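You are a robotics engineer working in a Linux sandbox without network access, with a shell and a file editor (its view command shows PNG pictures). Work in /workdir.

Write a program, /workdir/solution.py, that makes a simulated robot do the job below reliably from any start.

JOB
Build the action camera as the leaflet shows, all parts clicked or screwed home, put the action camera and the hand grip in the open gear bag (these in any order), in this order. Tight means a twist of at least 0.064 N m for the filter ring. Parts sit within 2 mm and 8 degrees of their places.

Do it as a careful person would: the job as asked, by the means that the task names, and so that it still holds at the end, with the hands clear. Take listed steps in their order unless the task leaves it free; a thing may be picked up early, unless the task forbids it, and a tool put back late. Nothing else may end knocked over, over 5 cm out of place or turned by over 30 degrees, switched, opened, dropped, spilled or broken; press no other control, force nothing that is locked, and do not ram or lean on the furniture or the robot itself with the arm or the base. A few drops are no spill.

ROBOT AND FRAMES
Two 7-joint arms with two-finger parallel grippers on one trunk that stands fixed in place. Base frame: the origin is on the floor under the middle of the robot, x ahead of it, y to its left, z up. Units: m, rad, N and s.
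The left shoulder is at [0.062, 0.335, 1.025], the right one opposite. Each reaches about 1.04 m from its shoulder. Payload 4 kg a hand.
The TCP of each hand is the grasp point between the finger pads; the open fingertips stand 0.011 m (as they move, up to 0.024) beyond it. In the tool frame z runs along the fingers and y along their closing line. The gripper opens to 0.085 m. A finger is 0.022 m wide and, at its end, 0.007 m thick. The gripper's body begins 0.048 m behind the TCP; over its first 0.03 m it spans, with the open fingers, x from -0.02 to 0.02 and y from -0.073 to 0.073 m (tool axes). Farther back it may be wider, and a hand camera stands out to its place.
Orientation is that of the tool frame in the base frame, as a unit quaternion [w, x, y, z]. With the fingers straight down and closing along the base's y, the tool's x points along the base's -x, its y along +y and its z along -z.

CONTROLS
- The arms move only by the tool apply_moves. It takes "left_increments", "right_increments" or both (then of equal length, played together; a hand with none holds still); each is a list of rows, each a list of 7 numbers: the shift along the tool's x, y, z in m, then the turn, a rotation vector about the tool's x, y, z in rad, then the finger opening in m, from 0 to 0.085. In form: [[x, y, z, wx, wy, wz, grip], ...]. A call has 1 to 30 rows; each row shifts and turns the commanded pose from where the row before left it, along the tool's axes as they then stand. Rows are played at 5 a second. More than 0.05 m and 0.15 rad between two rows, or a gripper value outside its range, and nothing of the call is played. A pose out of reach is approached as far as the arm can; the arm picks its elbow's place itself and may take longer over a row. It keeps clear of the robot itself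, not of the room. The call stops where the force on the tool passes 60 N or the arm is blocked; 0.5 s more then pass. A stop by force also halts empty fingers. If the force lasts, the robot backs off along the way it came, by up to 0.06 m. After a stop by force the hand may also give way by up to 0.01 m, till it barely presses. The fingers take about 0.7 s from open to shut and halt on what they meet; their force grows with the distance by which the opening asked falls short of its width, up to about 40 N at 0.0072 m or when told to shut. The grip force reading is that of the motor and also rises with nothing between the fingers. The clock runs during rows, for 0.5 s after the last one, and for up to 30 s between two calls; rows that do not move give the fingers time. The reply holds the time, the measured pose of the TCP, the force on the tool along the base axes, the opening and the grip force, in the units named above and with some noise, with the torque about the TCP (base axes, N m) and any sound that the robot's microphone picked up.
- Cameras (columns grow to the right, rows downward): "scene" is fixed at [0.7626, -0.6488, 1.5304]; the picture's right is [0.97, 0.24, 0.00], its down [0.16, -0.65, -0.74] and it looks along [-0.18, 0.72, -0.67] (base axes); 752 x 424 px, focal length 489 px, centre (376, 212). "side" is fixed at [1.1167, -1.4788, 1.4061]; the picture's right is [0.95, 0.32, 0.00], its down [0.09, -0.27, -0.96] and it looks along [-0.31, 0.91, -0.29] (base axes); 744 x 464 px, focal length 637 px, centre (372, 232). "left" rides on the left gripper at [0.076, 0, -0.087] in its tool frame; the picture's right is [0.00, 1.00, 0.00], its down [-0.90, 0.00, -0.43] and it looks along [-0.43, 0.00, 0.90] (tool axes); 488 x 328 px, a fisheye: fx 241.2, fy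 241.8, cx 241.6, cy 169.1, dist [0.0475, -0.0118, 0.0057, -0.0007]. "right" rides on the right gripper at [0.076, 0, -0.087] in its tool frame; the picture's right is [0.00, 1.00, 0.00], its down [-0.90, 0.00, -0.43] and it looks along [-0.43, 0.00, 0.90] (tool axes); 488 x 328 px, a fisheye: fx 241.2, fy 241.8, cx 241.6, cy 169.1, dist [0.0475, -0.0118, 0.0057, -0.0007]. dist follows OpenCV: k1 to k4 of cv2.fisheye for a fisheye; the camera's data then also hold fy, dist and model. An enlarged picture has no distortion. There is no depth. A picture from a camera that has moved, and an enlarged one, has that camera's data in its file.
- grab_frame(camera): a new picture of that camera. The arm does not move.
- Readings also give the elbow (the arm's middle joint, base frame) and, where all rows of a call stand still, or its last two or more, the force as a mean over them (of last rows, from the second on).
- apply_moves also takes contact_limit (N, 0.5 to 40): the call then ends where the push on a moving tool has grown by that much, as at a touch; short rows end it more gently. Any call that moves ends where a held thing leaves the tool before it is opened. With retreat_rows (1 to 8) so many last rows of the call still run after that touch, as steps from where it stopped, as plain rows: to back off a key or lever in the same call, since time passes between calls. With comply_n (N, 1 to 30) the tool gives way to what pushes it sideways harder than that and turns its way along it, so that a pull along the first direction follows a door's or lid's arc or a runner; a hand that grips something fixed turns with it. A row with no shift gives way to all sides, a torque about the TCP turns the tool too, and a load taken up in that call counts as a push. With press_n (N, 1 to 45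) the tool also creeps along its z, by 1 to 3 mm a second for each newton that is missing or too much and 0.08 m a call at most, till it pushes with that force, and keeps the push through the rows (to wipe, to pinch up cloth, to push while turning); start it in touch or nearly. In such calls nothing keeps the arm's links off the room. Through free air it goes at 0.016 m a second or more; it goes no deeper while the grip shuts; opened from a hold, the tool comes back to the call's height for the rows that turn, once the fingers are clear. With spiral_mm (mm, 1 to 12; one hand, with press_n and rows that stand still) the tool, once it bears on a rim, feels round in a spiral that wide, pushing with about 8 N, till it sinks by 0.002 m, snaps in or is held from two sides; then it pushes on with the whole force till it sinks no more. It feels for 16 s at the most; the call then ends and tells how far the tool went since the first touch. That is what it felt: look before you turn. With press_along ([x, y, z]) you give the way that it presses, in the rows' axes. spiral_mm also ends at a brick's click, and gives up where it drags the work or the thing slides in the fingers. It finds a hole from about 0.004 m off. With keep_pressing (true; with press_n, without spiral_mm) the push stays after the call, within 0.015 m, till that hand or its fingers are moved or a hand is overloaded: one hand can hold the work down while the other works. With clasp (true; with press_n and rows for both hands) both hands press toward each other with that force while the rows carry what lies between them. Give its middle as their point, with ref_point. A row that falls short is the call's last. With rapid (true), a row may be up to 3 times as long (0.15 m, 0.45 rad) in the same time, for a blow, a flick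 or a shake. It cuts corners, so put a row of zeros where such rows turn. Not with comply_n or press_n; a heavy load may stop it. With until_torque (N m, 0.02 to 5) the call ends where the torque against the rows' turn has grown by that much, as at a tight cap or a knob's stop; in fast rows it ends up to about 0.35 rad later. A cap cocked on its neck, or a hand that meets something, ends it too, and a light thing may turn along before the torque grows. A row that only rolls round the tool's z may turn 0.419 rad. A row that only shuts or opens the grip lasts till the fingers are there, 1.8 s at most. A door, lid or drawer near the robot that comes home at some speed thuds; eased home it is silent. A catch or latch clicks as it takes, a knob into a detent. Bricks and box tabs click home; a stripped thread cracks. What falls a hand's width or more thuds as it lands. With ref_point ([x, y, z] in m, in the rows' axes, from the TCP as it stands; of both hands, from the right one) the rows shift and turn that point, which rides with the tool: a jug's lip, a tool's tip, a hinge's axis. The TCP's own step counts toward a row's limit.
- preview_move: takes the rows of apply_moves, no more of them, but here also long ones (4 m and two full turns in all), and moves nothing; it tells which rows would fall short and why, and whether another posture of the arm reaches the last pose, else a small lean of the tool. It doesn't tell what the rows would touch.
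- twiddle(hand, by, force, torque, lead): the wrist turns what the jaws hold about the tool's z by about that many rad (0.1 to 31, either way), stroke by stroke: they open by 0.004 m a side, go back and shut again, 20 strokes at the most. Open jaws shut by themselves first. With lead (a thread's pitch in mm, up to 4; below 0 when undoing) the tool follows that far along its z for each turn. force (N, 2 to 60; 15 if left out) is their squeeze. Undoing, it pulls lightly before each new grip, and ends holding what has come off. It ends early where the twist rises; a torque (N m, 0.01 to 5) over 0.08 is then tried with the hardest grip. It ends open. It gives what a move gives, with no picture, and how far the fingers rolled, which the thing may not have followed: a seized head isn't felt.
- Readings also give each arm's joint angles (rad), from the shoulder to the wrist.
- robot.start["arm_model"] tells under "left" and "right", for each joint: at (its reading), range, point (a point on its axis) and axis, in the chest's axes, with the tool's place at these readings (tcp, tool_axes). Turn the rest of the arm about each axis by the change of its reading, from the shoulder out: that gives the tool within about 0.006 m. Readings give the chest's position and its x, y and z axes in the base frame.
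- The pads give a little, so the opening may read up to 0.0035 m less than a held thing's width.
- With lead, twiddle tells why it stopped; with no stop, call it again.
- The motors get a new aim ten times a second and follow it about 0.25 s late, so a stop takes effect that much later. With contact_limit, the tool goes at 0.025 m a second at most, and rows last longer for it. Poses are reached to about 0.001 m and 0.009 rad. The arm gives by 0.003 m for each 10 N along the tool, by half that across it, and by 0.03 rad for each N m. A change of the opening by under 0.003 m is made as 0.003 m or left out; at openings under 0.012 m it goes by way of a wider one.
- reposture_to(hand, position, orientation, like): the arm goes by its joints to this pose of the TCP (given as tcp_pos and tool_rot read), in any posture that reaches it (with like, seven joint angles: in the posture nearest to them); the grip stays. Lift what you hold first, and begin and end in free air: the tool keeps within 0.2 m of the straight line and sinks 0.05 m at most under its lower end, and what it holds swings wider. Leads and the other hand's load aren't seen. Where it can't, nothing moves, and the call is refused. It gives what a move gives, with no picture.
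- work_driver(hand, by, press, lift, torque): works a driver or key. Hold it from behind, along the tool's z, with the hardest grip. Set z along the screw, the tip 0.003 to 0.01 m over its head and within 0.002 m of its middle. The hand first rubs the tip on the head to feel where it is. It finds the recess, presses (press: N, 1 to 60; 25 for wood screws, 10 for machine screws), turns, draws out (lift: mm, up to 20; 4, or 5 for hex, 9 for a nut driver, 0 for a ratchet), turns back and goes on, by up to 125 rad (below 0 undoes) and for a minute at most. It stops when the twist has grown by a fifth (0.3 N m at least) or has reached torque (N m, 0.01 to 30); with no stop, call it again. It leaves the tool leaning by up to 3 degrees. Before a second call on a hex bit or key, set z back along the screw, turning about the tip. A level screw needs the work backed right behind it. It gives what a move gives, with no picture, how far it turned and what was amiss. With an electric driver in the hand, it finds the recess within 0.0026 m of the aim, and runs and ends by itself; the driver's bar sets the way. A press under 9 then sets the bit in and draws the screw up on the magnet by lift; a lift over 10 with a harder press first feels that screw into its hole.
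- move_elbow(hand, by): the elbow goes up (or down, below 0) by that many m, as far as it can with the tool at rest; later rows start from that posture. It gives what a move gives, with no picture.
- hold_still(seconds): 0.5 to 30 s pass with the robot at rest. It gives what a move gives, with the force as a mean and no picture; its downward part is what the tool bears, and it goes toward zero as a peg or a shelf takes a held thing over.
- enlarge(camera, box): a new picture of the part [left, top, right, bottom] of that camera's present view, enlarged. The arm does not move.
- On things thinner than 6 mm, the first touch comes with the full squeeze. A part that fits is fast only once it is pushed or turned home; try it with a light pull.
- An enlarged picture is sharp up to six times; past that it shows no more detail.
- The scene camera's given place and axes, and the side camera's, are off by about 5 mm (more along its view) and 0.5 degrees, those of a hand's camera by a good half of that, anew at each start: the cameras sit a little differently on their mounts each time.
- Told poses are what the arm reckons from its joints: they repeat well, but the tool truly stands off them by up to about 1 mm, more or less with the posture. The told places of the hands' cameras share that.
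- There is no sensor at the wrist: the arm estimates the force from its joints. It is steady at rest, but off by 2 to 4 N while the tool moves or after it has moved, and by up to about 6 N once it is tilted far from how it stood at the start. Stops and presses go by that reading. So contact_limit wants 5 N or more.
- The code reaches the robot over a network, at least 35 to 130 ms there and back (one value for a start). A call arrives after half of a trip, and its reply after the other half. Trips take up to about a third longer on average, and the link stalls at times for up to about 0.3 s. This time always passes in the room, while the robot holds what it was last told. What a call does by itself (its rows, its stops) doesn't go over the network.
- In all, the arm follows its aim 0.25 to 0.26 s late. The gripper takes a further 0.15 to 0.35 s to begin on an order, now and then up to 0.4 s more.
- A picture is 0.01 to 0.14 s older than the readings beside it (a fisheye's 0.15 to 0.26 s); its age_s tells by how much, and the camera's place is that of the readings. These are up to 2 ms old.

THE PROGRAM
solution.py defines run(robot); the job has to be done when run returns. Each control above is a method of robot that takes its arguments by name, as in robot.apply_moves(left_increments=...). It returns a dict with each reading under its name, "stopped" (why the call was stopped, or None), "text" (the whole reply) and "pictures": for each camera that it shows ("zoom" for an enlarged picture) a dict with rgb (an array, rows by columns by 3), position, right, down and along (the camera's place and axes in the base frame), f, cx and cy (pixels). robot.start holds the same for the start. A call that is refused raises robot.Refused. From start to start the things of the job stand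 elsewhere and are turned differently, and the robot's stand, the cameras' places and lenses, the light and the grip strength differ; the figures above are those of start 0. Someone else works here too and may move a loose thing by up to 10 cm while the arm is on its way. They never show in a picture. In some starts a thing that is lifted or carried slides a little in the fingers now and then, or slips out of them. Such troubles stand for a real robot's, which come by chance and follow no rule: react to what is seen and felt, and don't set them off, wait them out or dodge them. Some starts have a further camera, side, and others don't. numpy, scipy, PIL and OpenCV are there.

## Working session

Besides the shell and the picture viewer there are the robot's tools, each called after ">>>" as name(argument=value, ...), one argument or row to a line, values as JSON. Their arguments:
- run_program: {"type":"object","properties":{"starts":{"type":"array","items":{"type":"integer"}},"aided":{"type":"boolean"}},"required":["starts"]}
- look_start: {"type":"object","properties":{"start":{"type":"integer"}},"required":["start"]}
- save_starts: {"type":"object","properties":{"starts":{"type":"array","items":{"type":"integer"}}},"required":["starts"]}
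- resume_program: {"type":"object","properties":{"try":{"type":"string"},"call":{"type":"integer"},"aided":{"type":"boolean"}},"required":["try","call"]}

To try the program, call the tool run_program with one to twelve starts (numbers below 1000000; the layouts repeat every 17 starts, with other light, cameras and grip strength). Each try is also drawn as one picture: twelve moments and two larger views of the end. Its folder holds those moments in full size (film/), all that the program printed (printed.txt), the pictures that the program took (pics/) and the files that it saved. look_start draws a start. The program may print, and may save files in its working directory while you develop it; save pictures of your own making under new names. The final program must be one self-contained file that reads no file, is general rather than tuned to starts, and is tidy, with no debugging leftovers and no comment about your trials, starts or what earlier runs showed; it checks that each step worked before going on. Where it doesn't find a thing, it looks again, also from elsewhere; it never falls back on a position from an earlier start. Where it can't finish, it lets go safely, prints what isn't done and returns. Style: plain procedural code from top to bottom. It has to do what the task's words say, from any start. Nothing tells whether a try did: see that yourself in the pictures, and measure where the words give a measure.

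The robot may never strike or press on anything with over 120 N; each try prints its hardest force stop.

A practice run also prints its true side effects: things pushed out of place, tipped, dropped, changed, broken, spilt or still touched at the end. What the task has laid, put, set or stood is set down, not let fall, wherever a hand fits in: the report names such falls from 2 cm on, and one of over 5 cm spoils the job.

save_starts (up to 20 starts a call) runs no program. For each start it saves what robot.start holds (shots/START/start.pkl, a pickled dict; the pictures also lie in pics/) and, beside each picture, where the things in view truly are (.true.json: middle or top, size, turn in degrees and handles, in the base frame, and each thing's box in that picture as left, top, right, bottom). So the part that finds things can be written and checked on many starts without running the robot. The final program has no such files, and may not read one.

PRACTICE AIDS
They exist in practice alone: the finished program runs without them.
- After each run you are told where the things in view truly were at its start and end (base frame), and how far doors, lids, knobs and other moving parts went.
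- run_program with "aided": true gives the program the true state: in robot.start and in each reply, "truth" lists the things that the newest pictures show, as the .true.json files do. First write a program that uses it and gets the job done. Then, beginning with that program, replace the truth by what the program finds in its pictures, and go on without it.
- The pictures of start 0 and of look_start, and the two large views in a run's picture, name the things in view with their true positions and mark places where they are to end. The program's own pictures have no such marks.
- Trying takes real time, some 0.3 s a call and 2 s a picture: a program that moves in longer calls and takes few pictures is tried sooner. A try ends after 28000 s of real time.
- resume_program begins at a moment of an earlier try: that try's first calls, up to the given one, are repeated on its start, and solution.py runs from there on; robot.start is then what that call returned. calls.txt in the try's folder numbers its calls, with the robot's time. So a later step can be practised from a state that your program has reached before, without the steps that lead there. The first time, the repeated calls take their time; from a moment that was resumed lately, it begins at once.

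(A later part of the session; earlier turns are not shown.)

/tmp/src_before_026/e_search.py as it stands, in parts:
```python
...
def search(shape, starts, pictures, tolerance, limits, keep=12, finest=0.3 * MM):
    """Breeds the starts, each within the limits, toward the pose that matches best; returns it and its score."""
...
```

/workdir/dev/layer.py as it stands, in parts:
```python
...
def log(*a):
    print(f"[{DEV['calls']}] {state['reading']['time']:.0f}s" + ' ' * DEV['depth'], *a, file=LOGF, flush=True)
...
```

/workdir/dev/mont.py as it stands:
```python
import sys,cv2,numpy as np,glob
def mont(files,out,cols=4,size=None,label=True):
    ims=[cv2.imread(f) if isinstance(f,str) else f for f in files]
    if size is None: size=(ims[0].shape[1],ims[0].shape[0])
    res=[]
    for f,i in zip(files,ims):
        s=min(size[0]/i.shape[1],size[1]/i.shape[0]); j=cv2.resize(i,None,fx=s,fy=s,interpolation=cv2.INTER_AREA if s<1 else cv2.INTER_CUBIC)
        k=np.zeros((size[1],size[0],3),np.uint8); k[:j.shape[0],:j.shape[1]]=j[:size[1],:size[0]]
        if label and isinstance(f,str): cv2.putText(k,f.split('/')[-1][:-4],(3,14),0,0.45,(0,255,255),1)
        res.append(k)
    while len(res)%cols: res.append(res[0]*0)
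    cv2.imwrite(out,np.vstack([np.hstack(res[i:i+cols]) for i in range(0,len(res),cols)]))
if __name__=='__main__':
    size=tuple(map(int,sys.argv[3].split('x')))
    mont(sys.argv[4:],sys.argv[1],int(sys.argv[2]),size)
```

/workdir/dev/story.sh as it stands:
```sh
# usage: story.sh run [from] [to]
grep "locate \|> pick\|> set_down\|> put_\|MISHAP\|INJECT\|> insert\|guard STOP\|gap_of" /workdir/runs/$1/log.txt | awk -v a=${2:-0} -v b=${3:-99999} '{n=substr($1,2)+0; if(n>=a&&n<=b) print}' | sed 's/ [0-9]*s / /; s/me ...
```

```bash
cd /workdir; n=$(grep "INJECT filter" runs/027_start120/log.txt | head -1 | sed 's/^\[\([0-9]*\)\].*/\1/'); sh dev/story.sh 027_start120 $n | head -70; grep -n "REFUSED\|JOINTS\|TEXT" runs/027_start120/log.txt | tail -12 | cut -c1-250
```

```text
[377] INJECT filter ring 1 2 <502.2,-69.2,803.2 y2.6 t0.3>
[379] MISHAP the filter ring slipped out of the fingers
[392] locate body = <529.6,-53.1,749.0 y32.7 t0.1> true [0.529, -0.053, 0.756] 33.0 0 [0.75]
[394] locate filter ring = <458.1,-94.4,749.3 y1.9 t0.0> true [0.458, -0.094, 0.754] -62.0 180 [0.81]
[394] > pick filter ring left 0.029 <0.0,0.0,27.4 y-60.0 t0.0>
[401] > insert filter ring <-15.5,-0.0,31.2 y0.0 t0.0>
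[408] guard STOP <517.6,-62.9,816.2 y-27.3 t0.3> w 0.0287 in body [-15.69 -0.67 39.89]
[419] guard STOP <517.6,-61.7,816.3 y-27.7 t0.3> w 0.0287 in body [-15.48 0.29 39.96]
[429] guard STOP <517.7,-63.0,816.3 y-27.3 t0.1> w 0.0287 in body [-16.02 -0.45 39.97]
[442] guard STOP <518.5,-62.1,816.1 y-27.3 t0.3> w 0.0287 in body [-15.4 -0.13 40.2 ]
[452] guard STOP <518.6,-63.4,816.3 y-26.8 t0.3> w 0.0287 in body [-15.27 -0.68 40.2 ]
[462] guard STOP <518.3,-63.1,816.3 y-26.8 t0.2> w 0.0287 in body [-15.53 0.44 40.3 ]
[472] > set_down <462.0,-8.0,749.0 y30.0 t0.0>
[477] guard STOP <463.3,-9.0,776.7 y-29.9 t0.7> w 0.0287 in body [-31.8 75.66 0.8 ]
[480] MISHAP the filter ring doesn't go in
[497] locate body = <530.0,-54.3,748.5 y33.4 t0.1> true [0.531, -0.055, 0.756] 34.0 0 [0.67, 0.67, 0.65, 0.69]
[504] locate filter ring = <462.2,-8.5,758.8 y-47.0 t0.0> true [0.463, -0.008, 0.754] -34.0 180 [0.83, 0.83, 0.72, 0.7]
[504] > put_aside filter ring [filter ring]
[511] locate filter ring = <462.2,-8.3,759.1 y-1.8 t0.0> true [0.463, -0.008, 0.754] -34.0 180 [0.83, 0.84, 0.72, 0.71]
[511] > pick filter ring right 0.029 <-12.1,-7.0,-15.9 y30.0 t33.9>
[519] > set_down <457.7,-5.5,763.4 y-120.0 t90.0>
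[524] guard STOP <447.5,0.5,781.5 y150.3 t42.7> w 0.0284 in body [-33.79 80.52 14.99]
[545] MISHAP the filter ring isn't where it was seen
[556] locate body = <531.7,-54.6,749.0 y33.7 t0.1> true [0.531, -0.055, 0.756] 34.0 0 [0.78]
[556] MISHAP the filter ring isn't to be seen
[573] locate body = <530.1,-54.4,748.4 y33.5 t0.1> true [0.531, -0.055, 0.756] 34.0 0 [0.65, 0.65, 0.63, 0.7]
[573] MISHAP the filter ring isn't to be seen
[586] locate body = <530.5,-55.0,749.3 y33.7 t0.1> true [0.531, -0.055, 0.756] 34.0 0 [0.77]
[593] locate filter ring = <658.1,-228.0,757.6 y-37.9 t12.2> true [0.463, -0.001, 0.763] -116.0 90 [0.18, 0.48, 0.26, 0.76]
[593] > put_aside filter ring [filter ring]
[615] MISHAP the arm fell short
370:[621] 1406s  TEXT ['left hand out of reach, approached as far as the arm can: row 1 (row 1: the arm would meet the other arm; short by 0.02 m and 0.0 rad)']
372:[622] 1407s  TEXT ['left hand out of reach, approached as far as the arm can: row 1 (row 1: the arm would meet the other arm; short by 0.011 m and 0.0 rad)']
373:[623] 1407s  REFUSED apply_moves row 1 steps farther than a row can; nothing moved
375:[625] 1408s  TEXT ['left hand out of reach, approached as far as the arm can: row 1 (row 1: the arm would meet the other arm; short by 0.02 m and 0.0 rad)']
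377:[626] 1409s  TEXT ['left hand out of reach, approached as far as the arm can: row 1 (row 1: the arm would meet the other arm; short by 0.011 m and 0.0 rad)']
378:[627] 1409s  REFUSED apply_moves row 1 steps farther than a row can; nothing moved
380:[629] 1411s  TEXT ['left hand out of reach, approached as far as the arm can: row 1 (row 1: the arm would meet the other arm; short by 0.02 m and 0.0 rad)']
382:[630] 1412s  TEXT ['left hand out of reach, approached as far as the arm can: row 1 (row 1: the arm would meet the other arm; short by 0.011 m and 0.0 rad)']
383:[631] 1412s  REFUSED apply_moves row 1 steps farther than a row can; nothing moved
385:[633] 1414s  TEXT ['left hand out of reach, approached as far as the arm can: row 1 (row 1: the arm would meet the other arm; short by 0.02 m and 0.0 rad)']
386:[634] 1414s TEXT ['left hand out of reach, approached as far as the arm can: row 1 (row 1: the arm would meet the other arm; short by 0.011 m and 0.0 rad)']
387:[635] 1414s REFUSED apply_moves row 1 steps farther than a row can; nothing moved
```

```bash
cd /workdir; awk '{n=substr($1,2)+0; if(n>=524&&n<=546) print}' runs/027_start120/log.txt | cut -c1-170 | grep -v settle | head -24;  awk '{n=substr($1,2)+0; if(n>=593&&n<=620) print}' runs/027_start120/log.txt | cut -c1-220 | head -24
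```

```text
[524] 1112s    guard STOP <447.5,0.5,781.5 y150.3 t42.7> F [-0.7, -1.5, 2.1] Tz 0.11 w 0.0284 in body [-33.79  80.52  14.99]
[525] 1114s    TRUTH moved filter ring [0.464, -0.008, 0.764] -> [0.463, -0.001, 0.763] -116.0 90
[527] 1115s    measure filter ring pic135 = True <458.2,0.5,762.7 y-115.6 t89.5> d=[ 0.76  6.29 -0.95] [0.7] 0.3s
[536] 1143s  find_part filter ring [pic139] = [<658.7,-50.6,763.4 y58.2 t90.0>,0.049]   0.5s
[545] 1169s  find_part filter ring [pic143] = [<701.8,-68.6,763.4 y-133.6 t90.0>,0.079]   0.3s
[545] 1169s  MISHAP the filter ring isn't where it was seen
[545] 1169s > recover
[545] 1169s > survey
[593] 1319s  locate filter ring =  <658.1,-228.0,757.6 y-37.9 t12.2> true [0.463, -0.001, 0.763] -116.0 90 [0.18, 0.48, 0.26, 0.76] 4.7s
[593] 1319s  > put_aside filter ring [filter ring]
[605] 1366s   find_part filter ring [pic167] = [<88.0,-612.0,740.0 y0.0 t0.0>,0.000]   0.4s
[614] 1401s   TEXT ['left hand out of reach, approached as far as the arm can: row 11 (row 11: the arm would meet the other arm; short by 0.004 m and 0.0 rad)']
[615] 1402s   TEXT ['left hand out of reach, approached as far as the arm can: row 1 (row 1: the arm would meet the other arm; short by 0.026 m and 0.017 rad)']
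[615] 1402s   MISHAP the arm fell short
[615] 1402s  MISHAP the arm fell short
[615] 1402s > recover
[617] 1403s  TEXT ['left hand out of reach, approached as far as the arm can: row 1 (row 1: the arm would meet the other arm; short by 0.02 m and 0.0 rad)']
[617] 1403s > survey
[618] 1404s  TEXT ['left hand out of reach, approached as far as the arm can: row 1 (row 1: the arm would meet the other arm; short by 0.011 m and 0.0 rad)']
[619] 1404s  REFUSED apply_moves row 1 steps farther than a row can; nothing moved
[619] 1404s > recover
```

```bash
cd /workdir; python3 dev/see.py 027_start120 5 320 135 136 137 138 139; sed -n 30,40p dev/see.py; cat dev/st.py
```

```text
        n=int(a.rstrip('-')); best={}
        for f in fits:
            if f['n']==n and not a.endswith('-') and (f['by'] not in best or f['share']>best[f['by']]['share']): best[f['by']]=f
        ims.append(draw(picture_of(meta,files,n),list(best.values())))
    mont(ims,'/tmp/v.png',int(sys.argv[2]),(int(sys.argv[3]),)*2)
import sys,glob,pickle,time
sys.path.insert(0,'/workdir/dev')
exec(open('/workdir/dev/see.py').read().split("if __name__")[0].replace('[a-f]_','[a-l]_'))
np.set_printoptions(precision=3,suppress=True,linewidth=200)
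def at(run,n):
    d,meta,fits,files=loadrun(run); state.update(meta[n-1]['state']); return meta,fits,files
```

View /tmp/v.png

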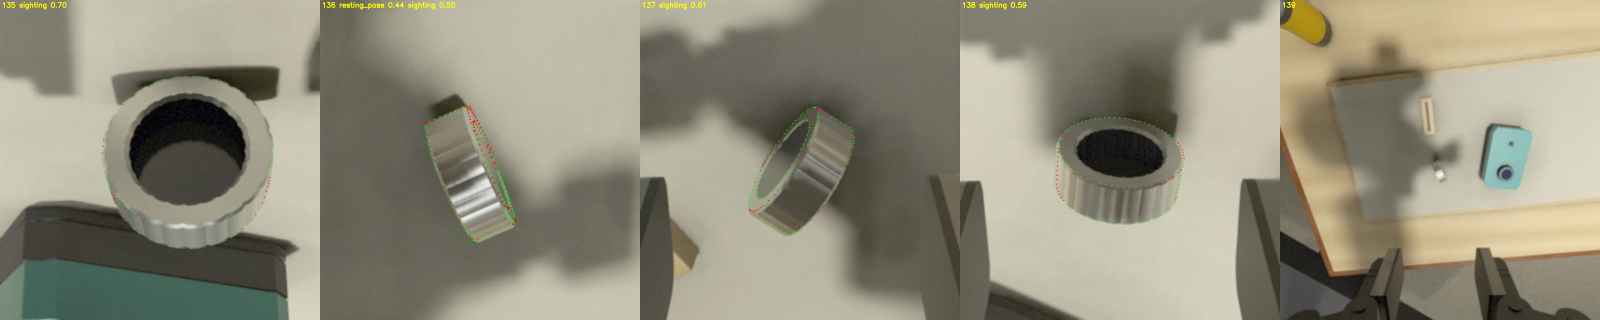

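```bash
cd /workdir; awk '{n=substr($1,2)+0; if(n>=135&&n<=185) print}' runs/027_start122/log.txt | cut -c1-190 | grep -v "settle\|find_furn" | grep -A22 INJECT | cut -c1-170; echo;  n=$(grep "INJECT filter" runs/027_start126/log.txt | head -1 | sed 's/^\[\([0-9]*\)\].*/\1/'); sh dev/story.sh 027_start126 $n | head -60 | tail -48
```

```text
[144] 322s   INJECT lens module 14 18 <658.0,-82.1,789.7 y103.1 t0.5>
[146] 326s   MISHAP the lens module slipped out of the fingers
[146] 326s  MISHAP the lens module slipped out of the fingers
[146] 326s > recover
[148] 329s > survey
[157] 350s  find_part hand grip [pic39,pic40,pic41,pic42] = [<423.6,126.2,740.0 y16.1 t0.0>,0.299]   0.9s
[157] 350s  find_part front cover [pic39,pic40,pic41,pic42] = [<734.5,-126.6,749.0 y19.4 t0.0>,0.632]   1.1s
[157] 350s  find_part body [pic39,pic40,pic41,pic42] = [<653.5,-73.2,750.0 y-70.3 t0.1>,0.276]   2.3s
[157] 350s  find_part lens module [pic39,pic40,pic41,pic42] = [<647.4,-71.0,769.6 y-153.6 t90.0>,0.088]   1.0s
[157] 350s  find_part filter ring [pic39,pic40,pic41,pic42] = [<664.5,-166.8,749.0 y-18.0 t0.0>,1.045]   0.7s
[157] 350s  find_part lens cap [pic39,pic40,pic41,pic42] = [<728.7,-233.0,749.0 y10.1 t0.0>,0.908]   0.6s
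[157] 350s  find_part shutter cap [pic39,pic40,pic41,pic42] = [<569.1,-93.4,749.0 y16.4 t0.0>,1.136]   0.6s
[157] 350s survey =  board<641.6,-70.4,740.0 y134.5 t0.0> leaflet<875.9,34.8,740.0 y-47.5 t0.0> bag<690.7,316.3,740.0 y134.3 t0.0> hand grip<423.6,126.2,740.0 y16.1 t0.0>
[157] 350s > fit lens module
[167] 390s  find_part body [pic46] = [<653.6,-63.4,785.9 y-53.4 t90.0>,0.006]   1.0s
[176] 417s  find_part body [pic50] = [<554.6,-282.4,776.9 y41.8 t90.0>,-0.019]   1.0s
[176] 417s  MISHAP the body isn't where it was seen
[176] 417s > recover
[176] 417s > survey
[185] 438s  find_part hand grip [pic51,pic52,pic53,pic54] = [<423.7,126.6,740.0 y26.3 t0.0>,0.380]   1.0s
[185] 438s  find_part front cover [pic51,pic52,pic53,pic54] = [<734.6,-126.5,749.0 y19.9 t0.0>,0.629]   1.3s
[185] 438s  find_part body [pic51,pic52,pic53,pic54] = [<692.0,483.4,763.9 y51.7 t90.0>,0.065]   2.8s
[185] 438s  find_part lens module [pic51,pic52,pic53,pic54] = [<637.5,-48.4,769.6 y24.6 t90.0>,0.142]   1.0s

[337] > pick body left 0.048 <-2.7,0.0,44.2 y180.0 t8.6>
[344] > set_down <376.0,-118.0,749.0 y120.0 t0.0>
[349] guard STOP <377.9,-121.4,793.6 y-59.9 t8.5> w 0.048 
[355] locate filter ring = <351.0,132.8,749.1 y11.5 t0.0> true [0.35, 0.133, 0.754] 45.0 0 [0.84]
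[355] > pick filter ring right 0.029 <0.0,0.0,27.4 y60.0 t0.0>
[364] > insert filter ring <-15.5,0.0,31.2 y-150.0 t0.0>
[372] guard STOP <385.0,-133.5,811.2 y29.5 t0.3> w 0.0289 in body [-16.3 -0.01 34.6 ]
[379] gap_of filter ring = 2.423 [0.81, 0.58, 0.38, 0.93, 0.92, 0.86, 0.8, 0.22]
[397] gap_of filter ring = 1.592 [0.79, 0.61, 0.86, 0.92, 0.9, 0.82, 0.24, 0.28]
[414] gap_of filter ring = 0.655 [0.81, 0.62, 0.9, 0.88, 0.81, 0.81, 0.24, 0.28]
[433] gap_of filter ring = -0.118 [0.79, 0.78, 0.93, 0.88, 0.82, 0.22, 0.27, 0.29]
[450] gap_of filter ring = 0.295 [0.71, 0.71, 0.76, 0.77, 0.65, 0.19, 0.2, 0.25]
[462] gap_of filter ring = 0.122 [0.79, 0.83, 0.91, 0.91, 0.91, 0.16, 0.15, 0.18]
[464] locate body = <407.9,-130.9,749.3 y2.6 t0.0> true [0.407, -0.13, 0.756] 3.0 0 [0.8]
[466] locate lens cap = <351.2,-227.0,749.0 y2.9 t0.0> true [0.35, -0.227, 0.754] -90.0 0 [0.92]
[466] > put_aside lens cap [lens cap]
[468] locate lens cap = <351.2,-227.0,749.1 y-8.7 t0.0> true [0.35, -0.227, 0.754] -90.0 0 [0.92]
[468] > pick lens cap right 0.035 <2.9,1.7,26.9 y30.0 t8.6>
[475] > set_down <352.0,-206.0,749.0 y0.0 t0.0>
[480] guard STOP <355.6,-204.4,776.7 y30.0 t8.6> w 0.0352 in body [-59.04 -72.81 -0.43]
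[485] locate lens cap = <352.9,-206.3,749.3 y9.3 t0.0> true [0.352, -0.206, 0.754] -81.0 0 [0.92]
[485] > put_aside lens cap [lens cap]
[487] locate lens cap = <352.9,-206.3,749.3 y8.5 t0.0> true [0.352, -0.206, 0.754] -81.0 0 [0.92]
[487] > pick lens cap right 0.035 <2.9,1.7,26.9 y30.0 t8.6>
[494] > set_down <352.0,-206.0,749.0 y0.0 t0.0>
[499] guard STOP <356.5,-203.5,776.2 y29.8 t8.9> w 0.0356 in body [-58.72 -72.19 -0.45]
[504] locate lens cap = <353.7,-205.5,748.9 y9.0 t0.0> true [0.353, -0.205, 0.754] -90.0 0 [0.92]
[504] > put_aside lens cap [lens cap]
[506] locate lens cap = <353.8,-205.5,748.8 y-1.0 t0.0> true [0.353, -0.205, 0.754] -90.0 0 [0.92]
[506] > pick lens cap right 0.035 <2.9,1.7,26.9 y30.0 t8.6>
[513] > set_down <352.0,-206.0,749.0 y0.0 t0.0>
[518] guard STOP <355.6,-204.2,776.4 y30.1 t8.8> w 0.0356 in body [-59.02 -72.38 -0.21]
[523] locate lens cap = <353.6,-205.7,748.9 y-7.5 t0.0> true [0.353, -0.205, 0.754] -89.0 0 [0.89]
[523] > put_aside lens cap [lens cap]
[525] locate lens cap = <353.6,-205.8,749.0 y-7.1 t0.0> true [0.353, -0.205, 0.754] -89.0 0 [0.91]
[525] > pick lens cap right 0.035 <2.9,1.7,26.9 y30.0 t8.6>
[532] > set_down <352.0,-206.0,749.0 y0.0 t0.0>
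[537] guard STOP <355.5,-203.8,776.2 y29.8 t9.1> w 0.0352 in body [-59.31 -72.16 -0.44]
[542] locate lens cap = <353.1,-205.7,749.1 y-4.4 t0.0> true [0.353, -0.205, 0.754] -82.0 0 [0.9]
[542] > put_aside lens cap [lens cap]
[544] locate lens cap = <353.1,-205.7,749.1 y-6.7 t0.0> true [0.353, -0.205, 0.754] -82.0 0 [0.91]
[544] > pick lens cap right 0.035 <2.9,1.7,26.9 y30.0 t8.6>
[551] > set_down <352.0,-206.0,749.0 y0.0 t0.0>
[556] guard STOP <355.5,-203.8,775.9 y30.1 t8.4> w 0.0345 in body [-59.17 -72.26 -0.65]
[559] MISHAP the lens cap can't be got at
[577] locate body = <407.8,-129.0,748.4 y3.0 t0.2> true [0.407, -0.13, 0.756] 3.0 0 [0.69, 0.71, 0.72, 0.67]
[579] locate lens cap = <353.0,-205.4,749.0 y-10.9 t0.0> true [0.353, -0.205, 0.754] -75.0 0 [0.88]
[579] > put_aside lens cap [lens cap]
```

```bash
cd /workdir; python3 dev/see.py 027_start122 4 380 43 44 45 46; for r in 125 126 119 123; do n=$(grep "isn't where" runs/027_start$r/log.txt | head -1 | sed 's/^\[\([0-9]*\)\].*/\1/'); echo "== $r"; awk -v a=$((n-22)) -v b=$n '{n=substr($1,2)+0; if(n>=a&&n<=b) print}' runs/027_start$r/log.txt | grep -v "settle\|find_furn\|survey\|find_part [hfbls].*pic.*,pic" | cut -c1-200 | tail -9; done
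```

```text
== 125
[180] 410s   measure_grip pic47 = True d=[-0.48 -0.05  0.18] r=[-0.    0.1  -0.02] [0.75, 0.75, 0.12, 0.14, 0.15, 0.17, 0.13, 0.16, 0.26, 0.31, 0.67, 0.75, 0.72, 0.34, 0.28, 0.23, 0.18, 0.16, 0.17, 0.
[180] 410s   measure body pic47 = True <622.0,-54.2,748.1 y30.4 t0.1> d=[-3.22  0.91 -1.59] [0.7] 0.2s
[182] 414s   guard <609.3,-61.4,801.8 y30.6 t0.2> F [0.5, -0.3, -0.6] Tz 0.21 w 0.0413 in body [-15.24   0.35  18.16]
[183] 414s   measure_grip pic48 = True d=[ 0.02  0.03 -0.05] r=[-0.   -0.09 -0.05] [0.7, 0.7, 0.29, 0.23, 0.23, 0.13, 0.2, 0.25, 0.3, 0.26, 0.69, 0.7, 0.63, 0.32, 0.33, 0.27, 0.23, 0.22, 0.23, 0.22, 0
[183] 414s   measure body pic48 = False <622.0,-54.2,748.1 y30.4 t0.1> d=[0. 0. 0.] [0.4] 0.0s
[183] 414s   measure body pic48 = False <622.0,-54.2,748.1 y30.4 t0.1> d=[0. 0. 0.] [0.41] 0.2s
[183] 414s   MISHAP the body isn't where it was seen
[183] 414s  MISHAP the body isn't where it was seen
[183] 414s > recover
== 126
[291] 572s   TRUTH moved action camera [0.354, 0.014, 0.832] -> [0.41, 0.029, 0.789] 68.0 0
[293] 576s   TRUTH moved action camera [0.41, 0.029, 0.789] -> [0.387, 0.051, 0.789] 147.0 0
[295] 582s   TRUTH moved action camera [0.387, 0.051, 0.789] -> [0.371, 0.034, 0.938] 147.0 0
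[296] 582s   find_part body [pic85] = [<230.2,11.7,740.0 y-31.8 t0.0>,0.107]   0.6s
[297] 588s   TRUTH moved action camera [0.371, 0.034, 0.938] -> [0.283, -0.035, 0.753] 155.0 8
[304] 605s   find_part body [pic89] = [<281.2,-37.2,740.0 y152.1 t0.0>,0.262]   0.8s
[304] 605s   MISHAP the body isn't where it was seen
[304] 605s  MISHAP the body isn't where it was seen
[304] 605s > recover
== 119
[581] 1184s   press 15 <571.5,49.7,803.7 y20.4 t0.3> F [-8.1, -0.4, 13.9] Tz 0.0 w 0.0284 
[582] 1184s   measure body pic139 = True <568.2,58.8,748.6 y162.3 t0.1> d=[-0.26 -0.09 -0.27] [0.82] 0.1s
[582] 1184s   body_turn pic139 1.700 = 0.072  [0.82] 0.4s
[583] 1187s   TRUTH moved action camera [0.568, 0.059, 0.756] -> [0.59, 0.052, 0.756] 163.0 0
[583] 1187s   press 15 <572.2,48.8,803.8 y-77.5 t0.4> F [-6.7, -0.1, 15.0] Tz 0.02 w 0.0056 
[584] 1187s   measure body pic140 = False <571.6,78.3,748.5 y87.5 t0.1> d=[0. 0. 0.] [0.2] 0.2s
[584] 1187s   MISHAP the body isn't where it was seen
[584] 1187s  MISHAP the body isn't where it was seen
[584] 1187s > recover
== 123
[391] 729s   TEXT ['heard: snap']
[393] 730s  gap_of lens cap = 1.088  [0.68, 0.66, 0.85, 0.85, 0.85, 0.18, 0.22, 0.17] 0.8s
[393] 730s > fit shutter cap
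[395] 733s  locate body =  <540.0,-93.8,749.2 y-79.2 t0.4> true [0.539, -0.094, 0.756] -79.0 0 [0.7] 0.8s
[404] 757s  find_part shutter cap [pic94] = [<287.3,44.6,746.8 y136.8 t90.0>,0.308]   0.3s
[412] 773s  find_part shutter cap [pic98] = [<292.8,62.9,746.8 y-43.6 t90.0>,0.283]   0.2s
[412] 773s  MISHAP the shutter cap isn't where it was seen
[412] 773s > recover
```

View /tmp/v.png

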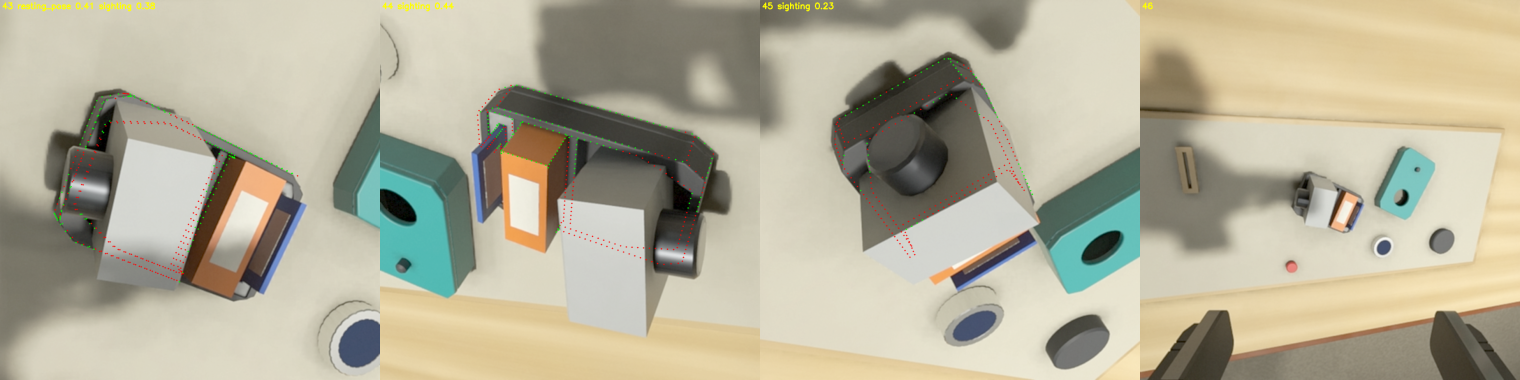

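```bash
cd /workdir; p(){ awk -v a=$2 -v b=$3 '{n=substr($1,2)+0; if(n>=a&&n<=b) print}' runs/027_start$1/log.txt | grep -v "find_furn\|survey\|find_part [hfbls].*pic.*,pic" | cut -c1-${4:-170}; }; p 126 268 291 | tail -22; echo; p 119 545 583 | tail -28; echo; grep "shutter cap" runs/027_start123/log.txt | cut -c1-170 | grep -v "survey" | head -12
```

```text
[270] 517s > fit filter ring
[272] 532s  locate body =  <385.2,25.8,749.5 y151.5 t0.0> true [0.384, 0.026, 0.756] 152.0 0 [0.87] 0.5s
[279] 549s  locate filter ring =  <398.8,18.1,782.6 y82.1 t0.0> true [0.398, 0.019, 0.789] 39.0 0 [0.0, 0.82, 0.77, 0.87] 2.3s
[279] 549s  > pick filter ring right 0.029 <0.0,0.0,27.4 y-30.0 t0.0>
[281] 556s   measure filter ring pic80 = True <398.6,18.4,784.0 y82.2 t0.0> d=[-0.22  0.33  1.37] [0.76] 0.2s
[283] 559s   guard <398.7,18.7,814.6 y52.1 t0.3> F [0.5, -0.9, 1.9] Tz -0.03 w 0.0396 
[284] 560s   settle [ 0.26  0.14 -0.05] [-0.11 -0.05  0.07] calls 1
[286] 562s   TRUTH moved action camera [0.384, 0.026, 0.756] -> [0.384, 0.026, 0.772] 152.0 0
[286] 562s  > insert filter ring <-15.5,0.0,31.2 y-90.0 t0.0>
[287] 564s   TRUTH moved action camera [0.384, 0.026, 0.772] -> [0.363, 0.016, 0.777] 131.0 0
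[288] 564s   measure_grip pic81 = True d=[-0.68  0.05  0.4 ] r=[0.01 0.27 0.01] [0.91, 0.9, 0.23, 0.25, 0.39, 0.38, 0.37, 0.4, 0.55, 0.68, 0.78, 0.91, 0.89, 0.81, 0.32, 0
[288] 564s   measure body pic81 = False <385.2,25.8,749.5 y151.5 t0.0> d=[0. 0. 0.] [0.1] 0.2s
[289] 568s   TRUTH moved action camera [0.363, 0.016, 0.777] -> [0.354, 0.014, 0.832] 148.0 0
[291] 572s   TRUTH moved action camera [0.354, 0.014, 0.832] -> [0.41, 0.029, 0.789] 68.0 0

[552] 1113s   body_turn pic131 1.700 = 0.040  [0.8] 0.5s
[553] 1117s   TRUTH moved action camera [0.546, 0.036, 0.756] -> [0.553, 0.05, 0.756] 150.0 0
[553] 1117s   TRUTH moved lens cap [0.692, -0.195, 0.754] -> [0.69, -0.187, 0.754] -47.0 0
[553] 1117s   TRUTH moved shutter cap [0.573, -0.093, 0.753] -> [0.576, -0.081, 0.753] -162.0 0
[553] 1117s   TRUTH moved hand grip [0.43, 0.062, 0.798] -> [0.438, 0.08, 0.798] 0.0 0
[553] 1117s   TRUTH moved small work board [0.602, -0.034, 0.749] -> [0.607, -0.023, 0.749] -47.0 0
[553] 1117s   press 15 <561.1,26.4,804.1 y-109.8 t0.4> F [-5.9, -7.4, 17.7] Tz 0.03 w 0.0252 
[554] 1117s   measure body pic132 = True <553.8,49.7,749.6 y150.2 t0.4> d=[-0.95 -1.55  0.29] [0.66] 0.2s
[554] 1117s   body_turn pic132 1.700 = 0.052  [0.66] 0.5s
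[558] 1122s   TEXT ['stopped in row 2 (right hand): the held thing left the tool; the commanded pose is now the measured one']
[559] 1123s   MISHAP stopped in row 2 (right hand): the held thing left the tool; the commanded pose is now the measured one
[559] 1123s  MISHAP stopped in row 2 (right hand): the held thing left the tool; the commanded pose is now the measured one
[559] 1123s > recover
[570] 1147s > fit filter ring
[572] 1163s  locate body =  <559.1,56.0,748.9 y166.5 t0.1> true [0.559, 0.056, 0.756] 167.0 0 [0.81] 0.8s
[573] 1166s  > screw_home filter ring
[575] 1173s   gap_of filter ring = 0.459  [0.78, 0.77, 0.82, 0.82, 0.81, 0.24, 0.27, 0.35] 0.9s
[577] 1176s   guard <573.9,53.1,811.9 y117.3 t0.3> F [-0.2, 0.2, 0.2] Tz -0.05 w 0.0396 
[578] 1177s   settle [ 0.46  0.53 -0.21] [ 0.22  0.14 -0.14] calls 1
[580] 1180s   press 15 <574.9,51.6,809.5 y117.3 t0.4> F [-5.3, 2.7, 16.1] Tz 0.03 w 0.0288 
[581] 1184s   TRUTH moved action camera [0.56, 0.056, 0.756] -> [0.568, 0.059, 0.756] 163.0 0
[581] 1184s   TRUTH moved hand grip [0.438, 0.08, 0.798] -> [0.447, 0.087, 0.799] -2.0 0
[581] 1184s   TRUTH moved small work board [0.607, -0.022, 0.749] -> [0.613, -0.019, 0.749] -49.0 0
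[581] 1184s   press 15 <571.5,49.7,803.7 y20.4 t0.3> F [-8.1, -0.4, 13.9] Tz 0.0 w 0.0284 
[582] 1184s   measure body pic139 = True <568.2,58.8,748.6 y162.3 t0.1> d=[-0.26 -0.09 -0.27] [0.82] 0.1s
[582] 1184s   body_turn pic139 1.700 = 0.072  [0.82] 0.4s
[583] 1187s   TRUTH moved action camera [0.568, 0.059, 0.756] -> [0.59, 0.052, 0.756] 163.0 0
[583] 1187s   press 15 <572.2,48.8,803.8 y-77.5 t0.4> F [-6.7, -0.1, 15.0] Tz 0.02 w 0.0056 

[40] 79s  find_part shutter cap [pic1,pic2,pic3,pic4] = [<625.5,-90.9,749.0 y-14.5 t0.0>,0.878]   0.6s
[184] 352s  find_part shutter cap [pic41,pic42,pic43,pic44] = [<444.0,199.7,746.8 y133.2 t90.0>,0.302]   0.6s
[393] 730s > fit shutter cap
[404] 757s  find_part shutter cap [pic94] = [<287.3,44.6,746.8 y136.8 t90.0>,0.308]   0.3s
[412] 773s  find_part shutter cap [pic98] = [<292.8,62.9,746.8 y-43.6 t90.0>,0.283]   0.2s
[412] 773s  MISHAP the shutter cap isn't where it was seen
[421] 793s  find_part shutter cap [pic99,pic100,pic101,pic102] = [<626.2,-90.3,749.0 y0.8 t0.0>,0.881]   0.8s
[421] 793s > fit shutter cap
[425] 814s  locate shutter cap =  <625.0,-90.4,749.0 y-8.1 t0.0> true [0.625, -0.09, 0.753] 178.0 0 [0.92] 0.6s
[425] 814s  > pick shutter cap right 0.014 <0.0,0.0,27.0 y30.0 t0.0>
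[430] 831s   measure shutter cap pic105 = True <625.0,-90.8,748.9 y-8.0 t0.0> d=[-0.01 -0.4  -0.14] [0.85] 0.2s
[435] 837s  > insert shutter cap <20.0,0.0,32.0 y150.0 t0.0>
```

```bash
cd /workdir; p(){ awk -v a=$2 -v b=$3 '{n=substr($1,2)+0; if(n>=a&&n<=b) print}' runs/027_start$1/log.txt | grep "press\|body_turn\|twist\|gap_of\|TRUTH moved \(action\|small\)" | sed 's/ [0-9]*s  */ /; s/\[0\.[0-9, .]*\] [0-9.]*s//' | cut -c1-${4:-120}; }; p 119 500 640; grep -c "TRUTH moved small work" runs/0{17,18,19,20,27}_*/log.txt | grep -v ":0"
```

```text
[502] twist filter ring [1.700,1.700,1.700] = False  
[505] gap_of filter ring = -0.076  
[510] press 15 <563.0,30.1,808.2 y-177.8 t0.5> F [-3.5, -3.1, 15.4] Tz -0.14 w 0.0288 
[511] press 15 <563.8,30.4,807.3 y84.6 t0.6> F [-2.4, 0.3, 14.3] Tz -0.23 w 0.0284 
[512] body_turn pic124 1.700 = 0.009  
[513] press 15 <564.4,31.0,806.0 y-12.6 t0.6> F [0.0, 2.0, 14.2] Tz -0.07 w 0.0284 
[514] body_turn pic125 1.700 = 0.009  
[515] TRUTH moved action camera [0.556, 0.018, 0.756] -> [0.55, 0.037, 0.756] 161.0 0
[515] press 15 <564.4,29.7,803.9 y-109.4 t0.3> F [-1.0, 0.6, 14.1] Tz 0.14 w 0.0288 
[516] body_turn pic126 1.700 = 1.337  
[522] twist filter ring [1.700,1.700,1.700] = True  
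[524] gap_of filter ring = 0.192  
[531] press 15 <565.6,31.6,810.1 y53.7 t0.3> F [-3.1, -4.3, 15.1] Tz 0.05 w 0.0284 
[532] press 15 <567.7,31.9,804.0 y19.6 t0.4> F [-0.7, -2.3, 11.9] Tz 0.27 w 0.0288 
[533] body_turn pic128 0.600 = 0.011  
[541] twist filter ring [0.600] = False  
[543] gap_of filter ring = -0.520  
[548] press 15 <562.6,31.3,809.6 y-177.5 t0.4> F [-4.1, -1.0, 14.0] Tz -0.18 w 0.0284 
[549] press 15 <561.0,24.8,804.0 y85.4 t0.6> F [-7.8, -10.1, 15.1] Tz 0.22 w 0.0284 
[550] body_turn pic130 1.700 = 0.041  
[551] press 15 <565.4,28.3,804.2 y-11.8 t0.2> F [1.8, -4.6, 15.7] Tz 0.28 w 0.0284 
[552] body_turn pic131 1.700 = 0.040  
[553] TRUTH moved action camera [0.546, 0.036, 0.756] -> [0.553, 0.05, 0.756] 150.0 0
[553] TRUTH moved small work board [0.602, -0.034, 0.749] -> [0.607, -0.023, 0.749] -47.0 0
[553] press 15 <561.1,26.4,804.1 y-109.8 t0.4> F [-5.9, -7.4, 17.7] Tz 0.03 w 0.0252 
[554] body_turn pic132 1.700 = 0.052  
[575] gap_of filter ring = 0.459  
[580] press 15 <574.9,51.6,809.5 y117.3 t0.4> F [-5.3, 2.7, 16.1] Tz 0.03 w 0.0288 
[581] TRUTH moved action camera [0.56, 0.056, 0.756] -> [0.568, 0.059, 0.756] 163.0 0
[581] TRUTH moved small work board [0.607, -0.022, 0.749] -> [0.613, -0.019, 0.749] -49.0 0
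[581] press 15 <571.5,49.7,803.7 y20.4 t0.3> F [-8.1, -0.4, 13.9] Tz 0.0 w 0.0284 
[582] body_turn pic139 1.700 = 0.072  
[583] TRUTH moved action camera [0.568, 0.059, 0.756] -> [0.59, 0.052, 0.756] 163.0 0
[583] press 15 <572.2,48.8,803.8 y-77.5 t0.4> F [-6.7, -0.1, 15.0] Tz 0.02 w 0.0056 
[605] gap_of filter ring = 0.530  
[610] press 15 <609.4,49.0,808.7 y-178.9 t0.3> F [-2.8, -2.7, 15.7] Tz -0.17 w 0.0288 
[611] TRUTH moved action camera [0.594, 0.054, 0.756] -> [0.601, 0.062, 0.756] 137.0 0
[611] press 15 <612.4,51.3,807.5 y84.2 t0.9> F [2.2, 2.6, 12.6] Tz -0.12 w 0.0288 
[612] body_turn pic149 1.700 = 0.449  
[620] twist filter ring [1.700,1.700,1.700] = True  
[622] gap_of filter ring = 0.201  
[627] press 15 <609.6,49.2,809.4 y52.3 t0.2> F [-4.4, -2.5, 15.1] Tz -0.05 w 0.0288 
[628] TRUTH moved action camera [0.599, 0.06, 0.756] -> [0.603, 0.066, 0.756] 122.0 0
[628] press 15 <611.2,52.7,805.4 y18.3 t0.7> F [1.5, 2.4, 13.6] Tz 0.11 w 0.0281 
[629] body_turn pic151 0.600 = 0.252  
[636] twist filter ring [0.600] = True  
[637] gap_of filter ring = 0.285  
runs/027_start119/log.txt:2
```

```bash
cd /workdir; cat > dev/twists.py <<'E'
import glob,re,sys,numpy as np
rows=[]
for d in sorted(sum([glob.glob(f'/workdir/runs/{b}_*') for b in sys.argv[1:]],[])):
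    L=open(d+'/log.txt').read().split('\n'); on=False; zs=[]; turns=[]; gap=None; tw=[]
    for l in L:
        if '> screw_home' in l: on=True; zs=[]; turns=[]
        elif '> ' in l: on=False
        if not on: continue
        m=re.search(r'gap_of filter ring = (\S+)',l)
        if m: gap=float(m.group(1))
        m=re.search(r'press 15 <[^,]*,[^,]*,(\S+) ',l)
        if m: zs.append(float(m.group(1)))
        m=re.search(r'body_turn \S+ (\S+) = (\S+)',l)
        if m: turns.append((float(m.group(1)),float(m.group(2))))
        if ' twist filter' in l:
            tw.append((gap,turns[0][0],np.round(zs[0]-np.array(zs[1:]),1).tolist(),[round(t[1],2) for t in turns])); zs=[]; turns=[]
    rows+= [(d.split('/')[-1],i,len(tw),*t) for i,t in enumerate(tw)]
free=[r for r in rows if r[4]>1 and r[3]>1.4]
print('free: n',len(free),'sink after each stroke, max',[max(r[5][k] for r in free if len(r[5])>k) for k in range(3)],'median',[np.median([r[5][k] for r in free if len(r[5])>k]) for k in range(3)])
print('short strokes (sink,turn):',' '.join(f"{r[5][0]}/{r[6][0]}" for r in rows if r[4]<1))
for r in rows:
    if r[4]>1 and max(r[5])>3.5 and max(r[6])<0.15: print(r)
E
python3 dev/twists.py 017 018 019 020 027
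```

```text
Traceback (most recent call last):
  File "/workdir/dev/twists.py", line 19, in <module>
    print('free: n',len(free),'sink after each stroke, max',[max(r[5][k] for r in free if len(r[5])>k) for k in range(3)],'median',[np.median([r[5][k] for r in free if len(r[5])>k]) for k in range(3)])
                                                             ~~~^^^^^^^^^^^^^^^^^^^^^^^^^^^^^^^^^^^^^^
ValueError: max() iterable argument is empty
```

```bash
cd /workdir; sed -i "s/elif '> ' in l: on=False/elif re.search(r's +> ',l): on=False/" dev/twists.py; python3 dev/twists.py 017 018 019 020 027
```

```text
free: n 64 sink after each stroke, max [2.9, 4.0, 5.0] median [np.float64(0.7), np.float64(1.4), np.float64(2.0)]
short strokes (sink,turn): 2.8/0.35 2.3/0.36 4.7/0.28 2.0/0.37 2.0/0.36 0.2/0.58 2.1/0.35 3.0/0.42 3.1/0.34 2.2/0.35 2.5/0.37 1.8/0.38 2.1/0.35 1.6/0.37 4.6/0.3 2.3/0.35 0.8/0.51 3.6/0.28 2.4/0.45 2.7/0.34 5.3/0.04 2.1/0.6 3.8/0.33 6.1/0.01 4.0/0.25 5.3/0.26 2.1/0.36 0.8/0.52 5.0/0.25 4.4/0.31 1.2/0.37 4.8/0.06 4.6/0.23 2.3/0.35 2.1/0.35
('018_start41', 0, 5, 2.87, 1.7, [2.5, 3.9, 4.0], [0.01, 0.03, 0.03])
('018_start41', 1, 5, 1.88, 1.7, [2.4, 3.5, 3.6], [0.01, 0.01, 0.04])
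('018_start41', 2, 5, 0.978, 1.7, [2.2, 3.7, 3.9], [0.01, 0.01, 0.03])
('018_start51', 2, 5, 1.075, 1.7, [1.9, 3.1, 4.0], [-0.02, 0.01, 0.0])
('020_start69', 0, 5, 2.561, 1.7, [1.3, 2.7, 4.1], [-0.01, -0.01, 0.01])
('020_start69', 1, 5, 1.321, 1.7, [1.9, 4.9, 5.9], [-0.0, -0.01, 0.0])
('020_start69', 2, 5, 0.589, 1.7, [1.2, 2.6, 3.9], [-0.01, -0.01, -0.0])
('020_start75', 0, 5, 2.963, 1.7, [2.7, 3.8, 4.5], [0.01, 0.02, -0.01])
('020_start75', 1, 5, 1.854, 1.7, [2.3, 3.0, 3.8], [0.01, 0.01, 0.0])
('020_start75', 2, 5, 1.012, 1.7, [2.0, 3.2, 4.0], [0.01, 0.0, 0.0])
('027_start121', 1, 5, 1.569, 1.7, [1.1, 3.1, 3.9], [0.01, -0.01, 0.01])
('027_start121', 2, 5, 0.788, 1.7, [2.6, 3.7, 4.7], [0.0, 0.0, -0.0])
('027_start125', 2, 5, 0.802, 1.7, [0.9, 3.2, 4.0], [-0.0, 0.01, 0.01])
('027_start126', 0, 5, 2.423, 1.7, [2.9, 4.0, 5.0], [-0.01, -0.01, 0.01])
('027_start126', 1, 5, 1.592, 1.7, [1.8, 3.1, 3.7], [-0.0, 0.0, -0.0])
('027_start128', 0, 7, 2.717, 1.7, [1.7, 2.6, 4.2], [0.01, 0.02, -0.0])
('027_start128', 1, 7, 1.596, 1.7, [1.7, 2.8, 3.9], [0.01, 0.01, 0.0])
('027_start128', 2, 7, 0.723, 1.7, [1.2, 3.2, 4.1], [0.01, 0.02, 0.0])
```

```bash
cd /workdir; cat > dev/slips.py <<'E'
import glob,re,sys,numpy as np
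for d in sorted(sum([glob.glob(f'/workdir/runs/{b}_*') for b in sys.argv[1:]],[])):
    L=open(d+'/log.txt').read().split('\n'); loc={}; inj=False; pend=None; last=''
    for i,l in enumerate(L):
        m=re.search(r'locate ([a-z ]+?) =  <([^,]*),([^,]*),(\S+) .*true (.*?\] \S+ \S+)',l)
        if m:
            n=m.group(1); p=np.array([float(m.group(k)) for k in(2,3,4)])
            if pend and pend[0]==n: print(d.split('/')[-1],n,pend[2],'goal',pend[3],'from',pend[1].round(),'moved',(p-pend[1]).round(),m.group(5).split(']')[1]); pend=None
            loc[n]=p
        if '> pick' in l: inj=False
        m=re.search(r'> (insert|set_down) .*?(<\S+)',l)
        if m: last=m.group(1); goal=m.group(2) if last=='set_down' else loc.get('body',np.zeros(3)).round()
        if 'INJECT' in l: inj=True
        m=re.search(r'MISHAP the ([a-z ]+?) (slipped|has shifted)',l)
        if m and not inj and not pend and m.group(1) in loc: pend=(m.group(1),loc[m.group(1)],last+' '+m.group(2),goal); inj=True
E
python3 dev/slips.py 013 014 017 018 019 020 024 025 026 027 | cut -c1-170; python3 dev/see.py 027_start125 3 420 47 48 49
```

```text
Traceback (most recent call last):
  File "/workdir/dev/slips.py", line 3, in <module>
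    L=open(d+'/log.txt').read().split('\n'); loc={}; inj=False; pend=None; last=''
      ~~~~^^^^^^^^^^^^^^
FileNotFoundError: [Errno 2] No such file or directory: '/workdir/runs/013_start18/log.txt'
```

View /tmp/v.png

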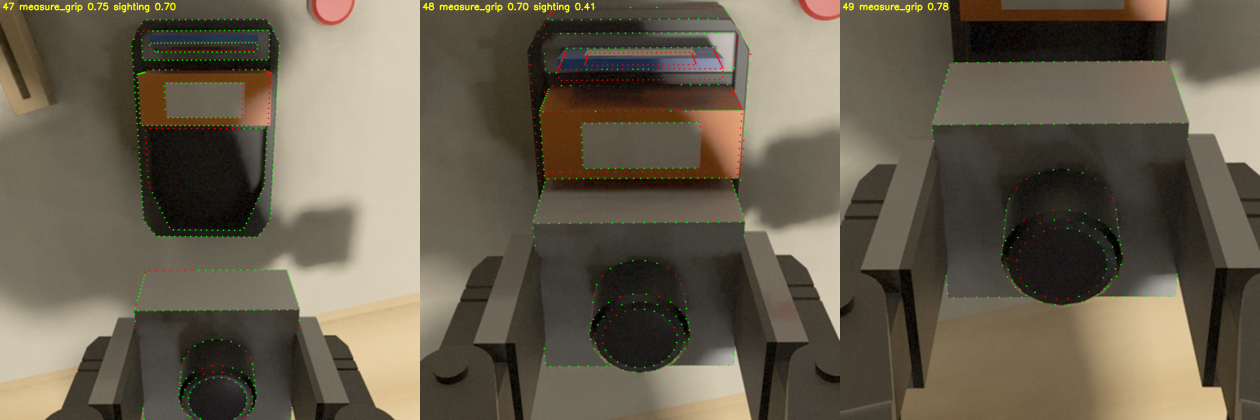

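```bash
cd /workdir; python3 dev/slips.py 017 018 019 020 024 025 026 027 | cut -c1-170; grep -h "measure body" runs/0{19,20,27}_*/log.txt | sed 's/.*\[\([0-9.]*\)\] [0-9.]*s$/\1/' | sort -n | awk '{a[NR]=$1} END{print NR, a[int(NR*.01)+1], a[int(NR*.03)], a[int(NR*.1)], a[int(NR*.5)]}'
```

```text
018_start40 front cover set_down slipped goal <672.0,-132.0,749.0 from [ 753. -116.  749.] moved [-28.  -6.   1.]  -38.0 0
018_start41 battery insert slipped goal [360.  16. 749.] from [566. 174. 740.] moved [-109.  -63.    9.]  -31.0 0
018_start47 memory card insert slipped goal [652. -55. 749.] from [576.  53. 749.] moved [  6. -19.   0.]  28.0 90
018_start62 memory card insert slipped goal [653. -44. 749.] from [607.  94. 749.] moved [-10. -20.   1.]  -29.0 90
019_start53 memory card insert slipped goal [363. -54. 750.] from [446.  80. 749.] moved [ 50. -16.  -6.]  72.0 90
019_start64 memory card  slipped goal <621.4,316.3,741.0 from [576.  54. 749.] moved [ 0. -1.  0.]  -45.0 0
019_start66 memory card insert slipped goal [471. -33. 750.] from [578. -18. 749.] moved [-46. -18.   1.]  -118.0 90
020_start70 lens module insert slipped goal [364. -53. 749.] from [476.  23. 749.] moved [-23.  -8.   0.]  170.0 0
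020_start70 body set_down slipped goal <368.0,138.0,749.0 from [363. -54. 749.] moved [43. 81.  9.]  1.0 22
020_start71 body set_down slipped goal <642.0,-76.0,749.0 from [515.  22. 750.] moved [13.  4. -1.]  -87.0 0
020_start77 lens module insert slipped goal [579. -36. 749.] from [ 520. -151.  749.] moved [22. 21. -0.]  -39.0 0
024_start89 memory card set_down slipped goal <542.0,-78.0,749.0 from [542.  18. 749.] moved [-2. -0.  0.]  -45.0 3
024_start94 memory card insert slipped goal [575. -42. 749.] from [538.  -4. 749.] moved [-6.  2.  7.]  14.0 78
025_start105 memory card set_down slipped goal <558.4,-22.0,750.1 from [598.  37. 750.] moved [-6. 13.  1.]  156.0 90
025_start105 memory card set_down slipped goal <580.5,52.3,751.6 from [592.  50. 751.] moved [12.  7.  6.]  -46.0 101
025_start106 memory card set_down slipped goal <542.4,19.6,753.6 from [542.  17. 748.] moved [ 29. -51.  -0.]  46.0 90
025_start97 memory card set_down slipped goal <478.0,35.6,765.0 from [560. -84. 750.] moved [-14.  23.   0.]  -159.0 90
025_start97 memory card set_down slipped goal <473.6,40.0,765.0 from [546. -61. 750.] moved [ 27. -24.   0.]  17.0 90
027_start127 shutter cap insert slipped goal [520.   3. 749.] from [ 707. -237.  749.] moved [-173.  177.    8.]  -88.0 90
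027_start127 hand grip set_down slipped goal <691.6,317.0,741.0 from [ 474. -109.  741.] moved [171. 115.  27.]  32.0 90
027_start127 hand grip set_down slipped goal <494.0,8.0,749.0 from [495.   8. 750.] moved [-1. -1. -1.]  31.0 0
895 0.1 0.47 0.66 0.78
```

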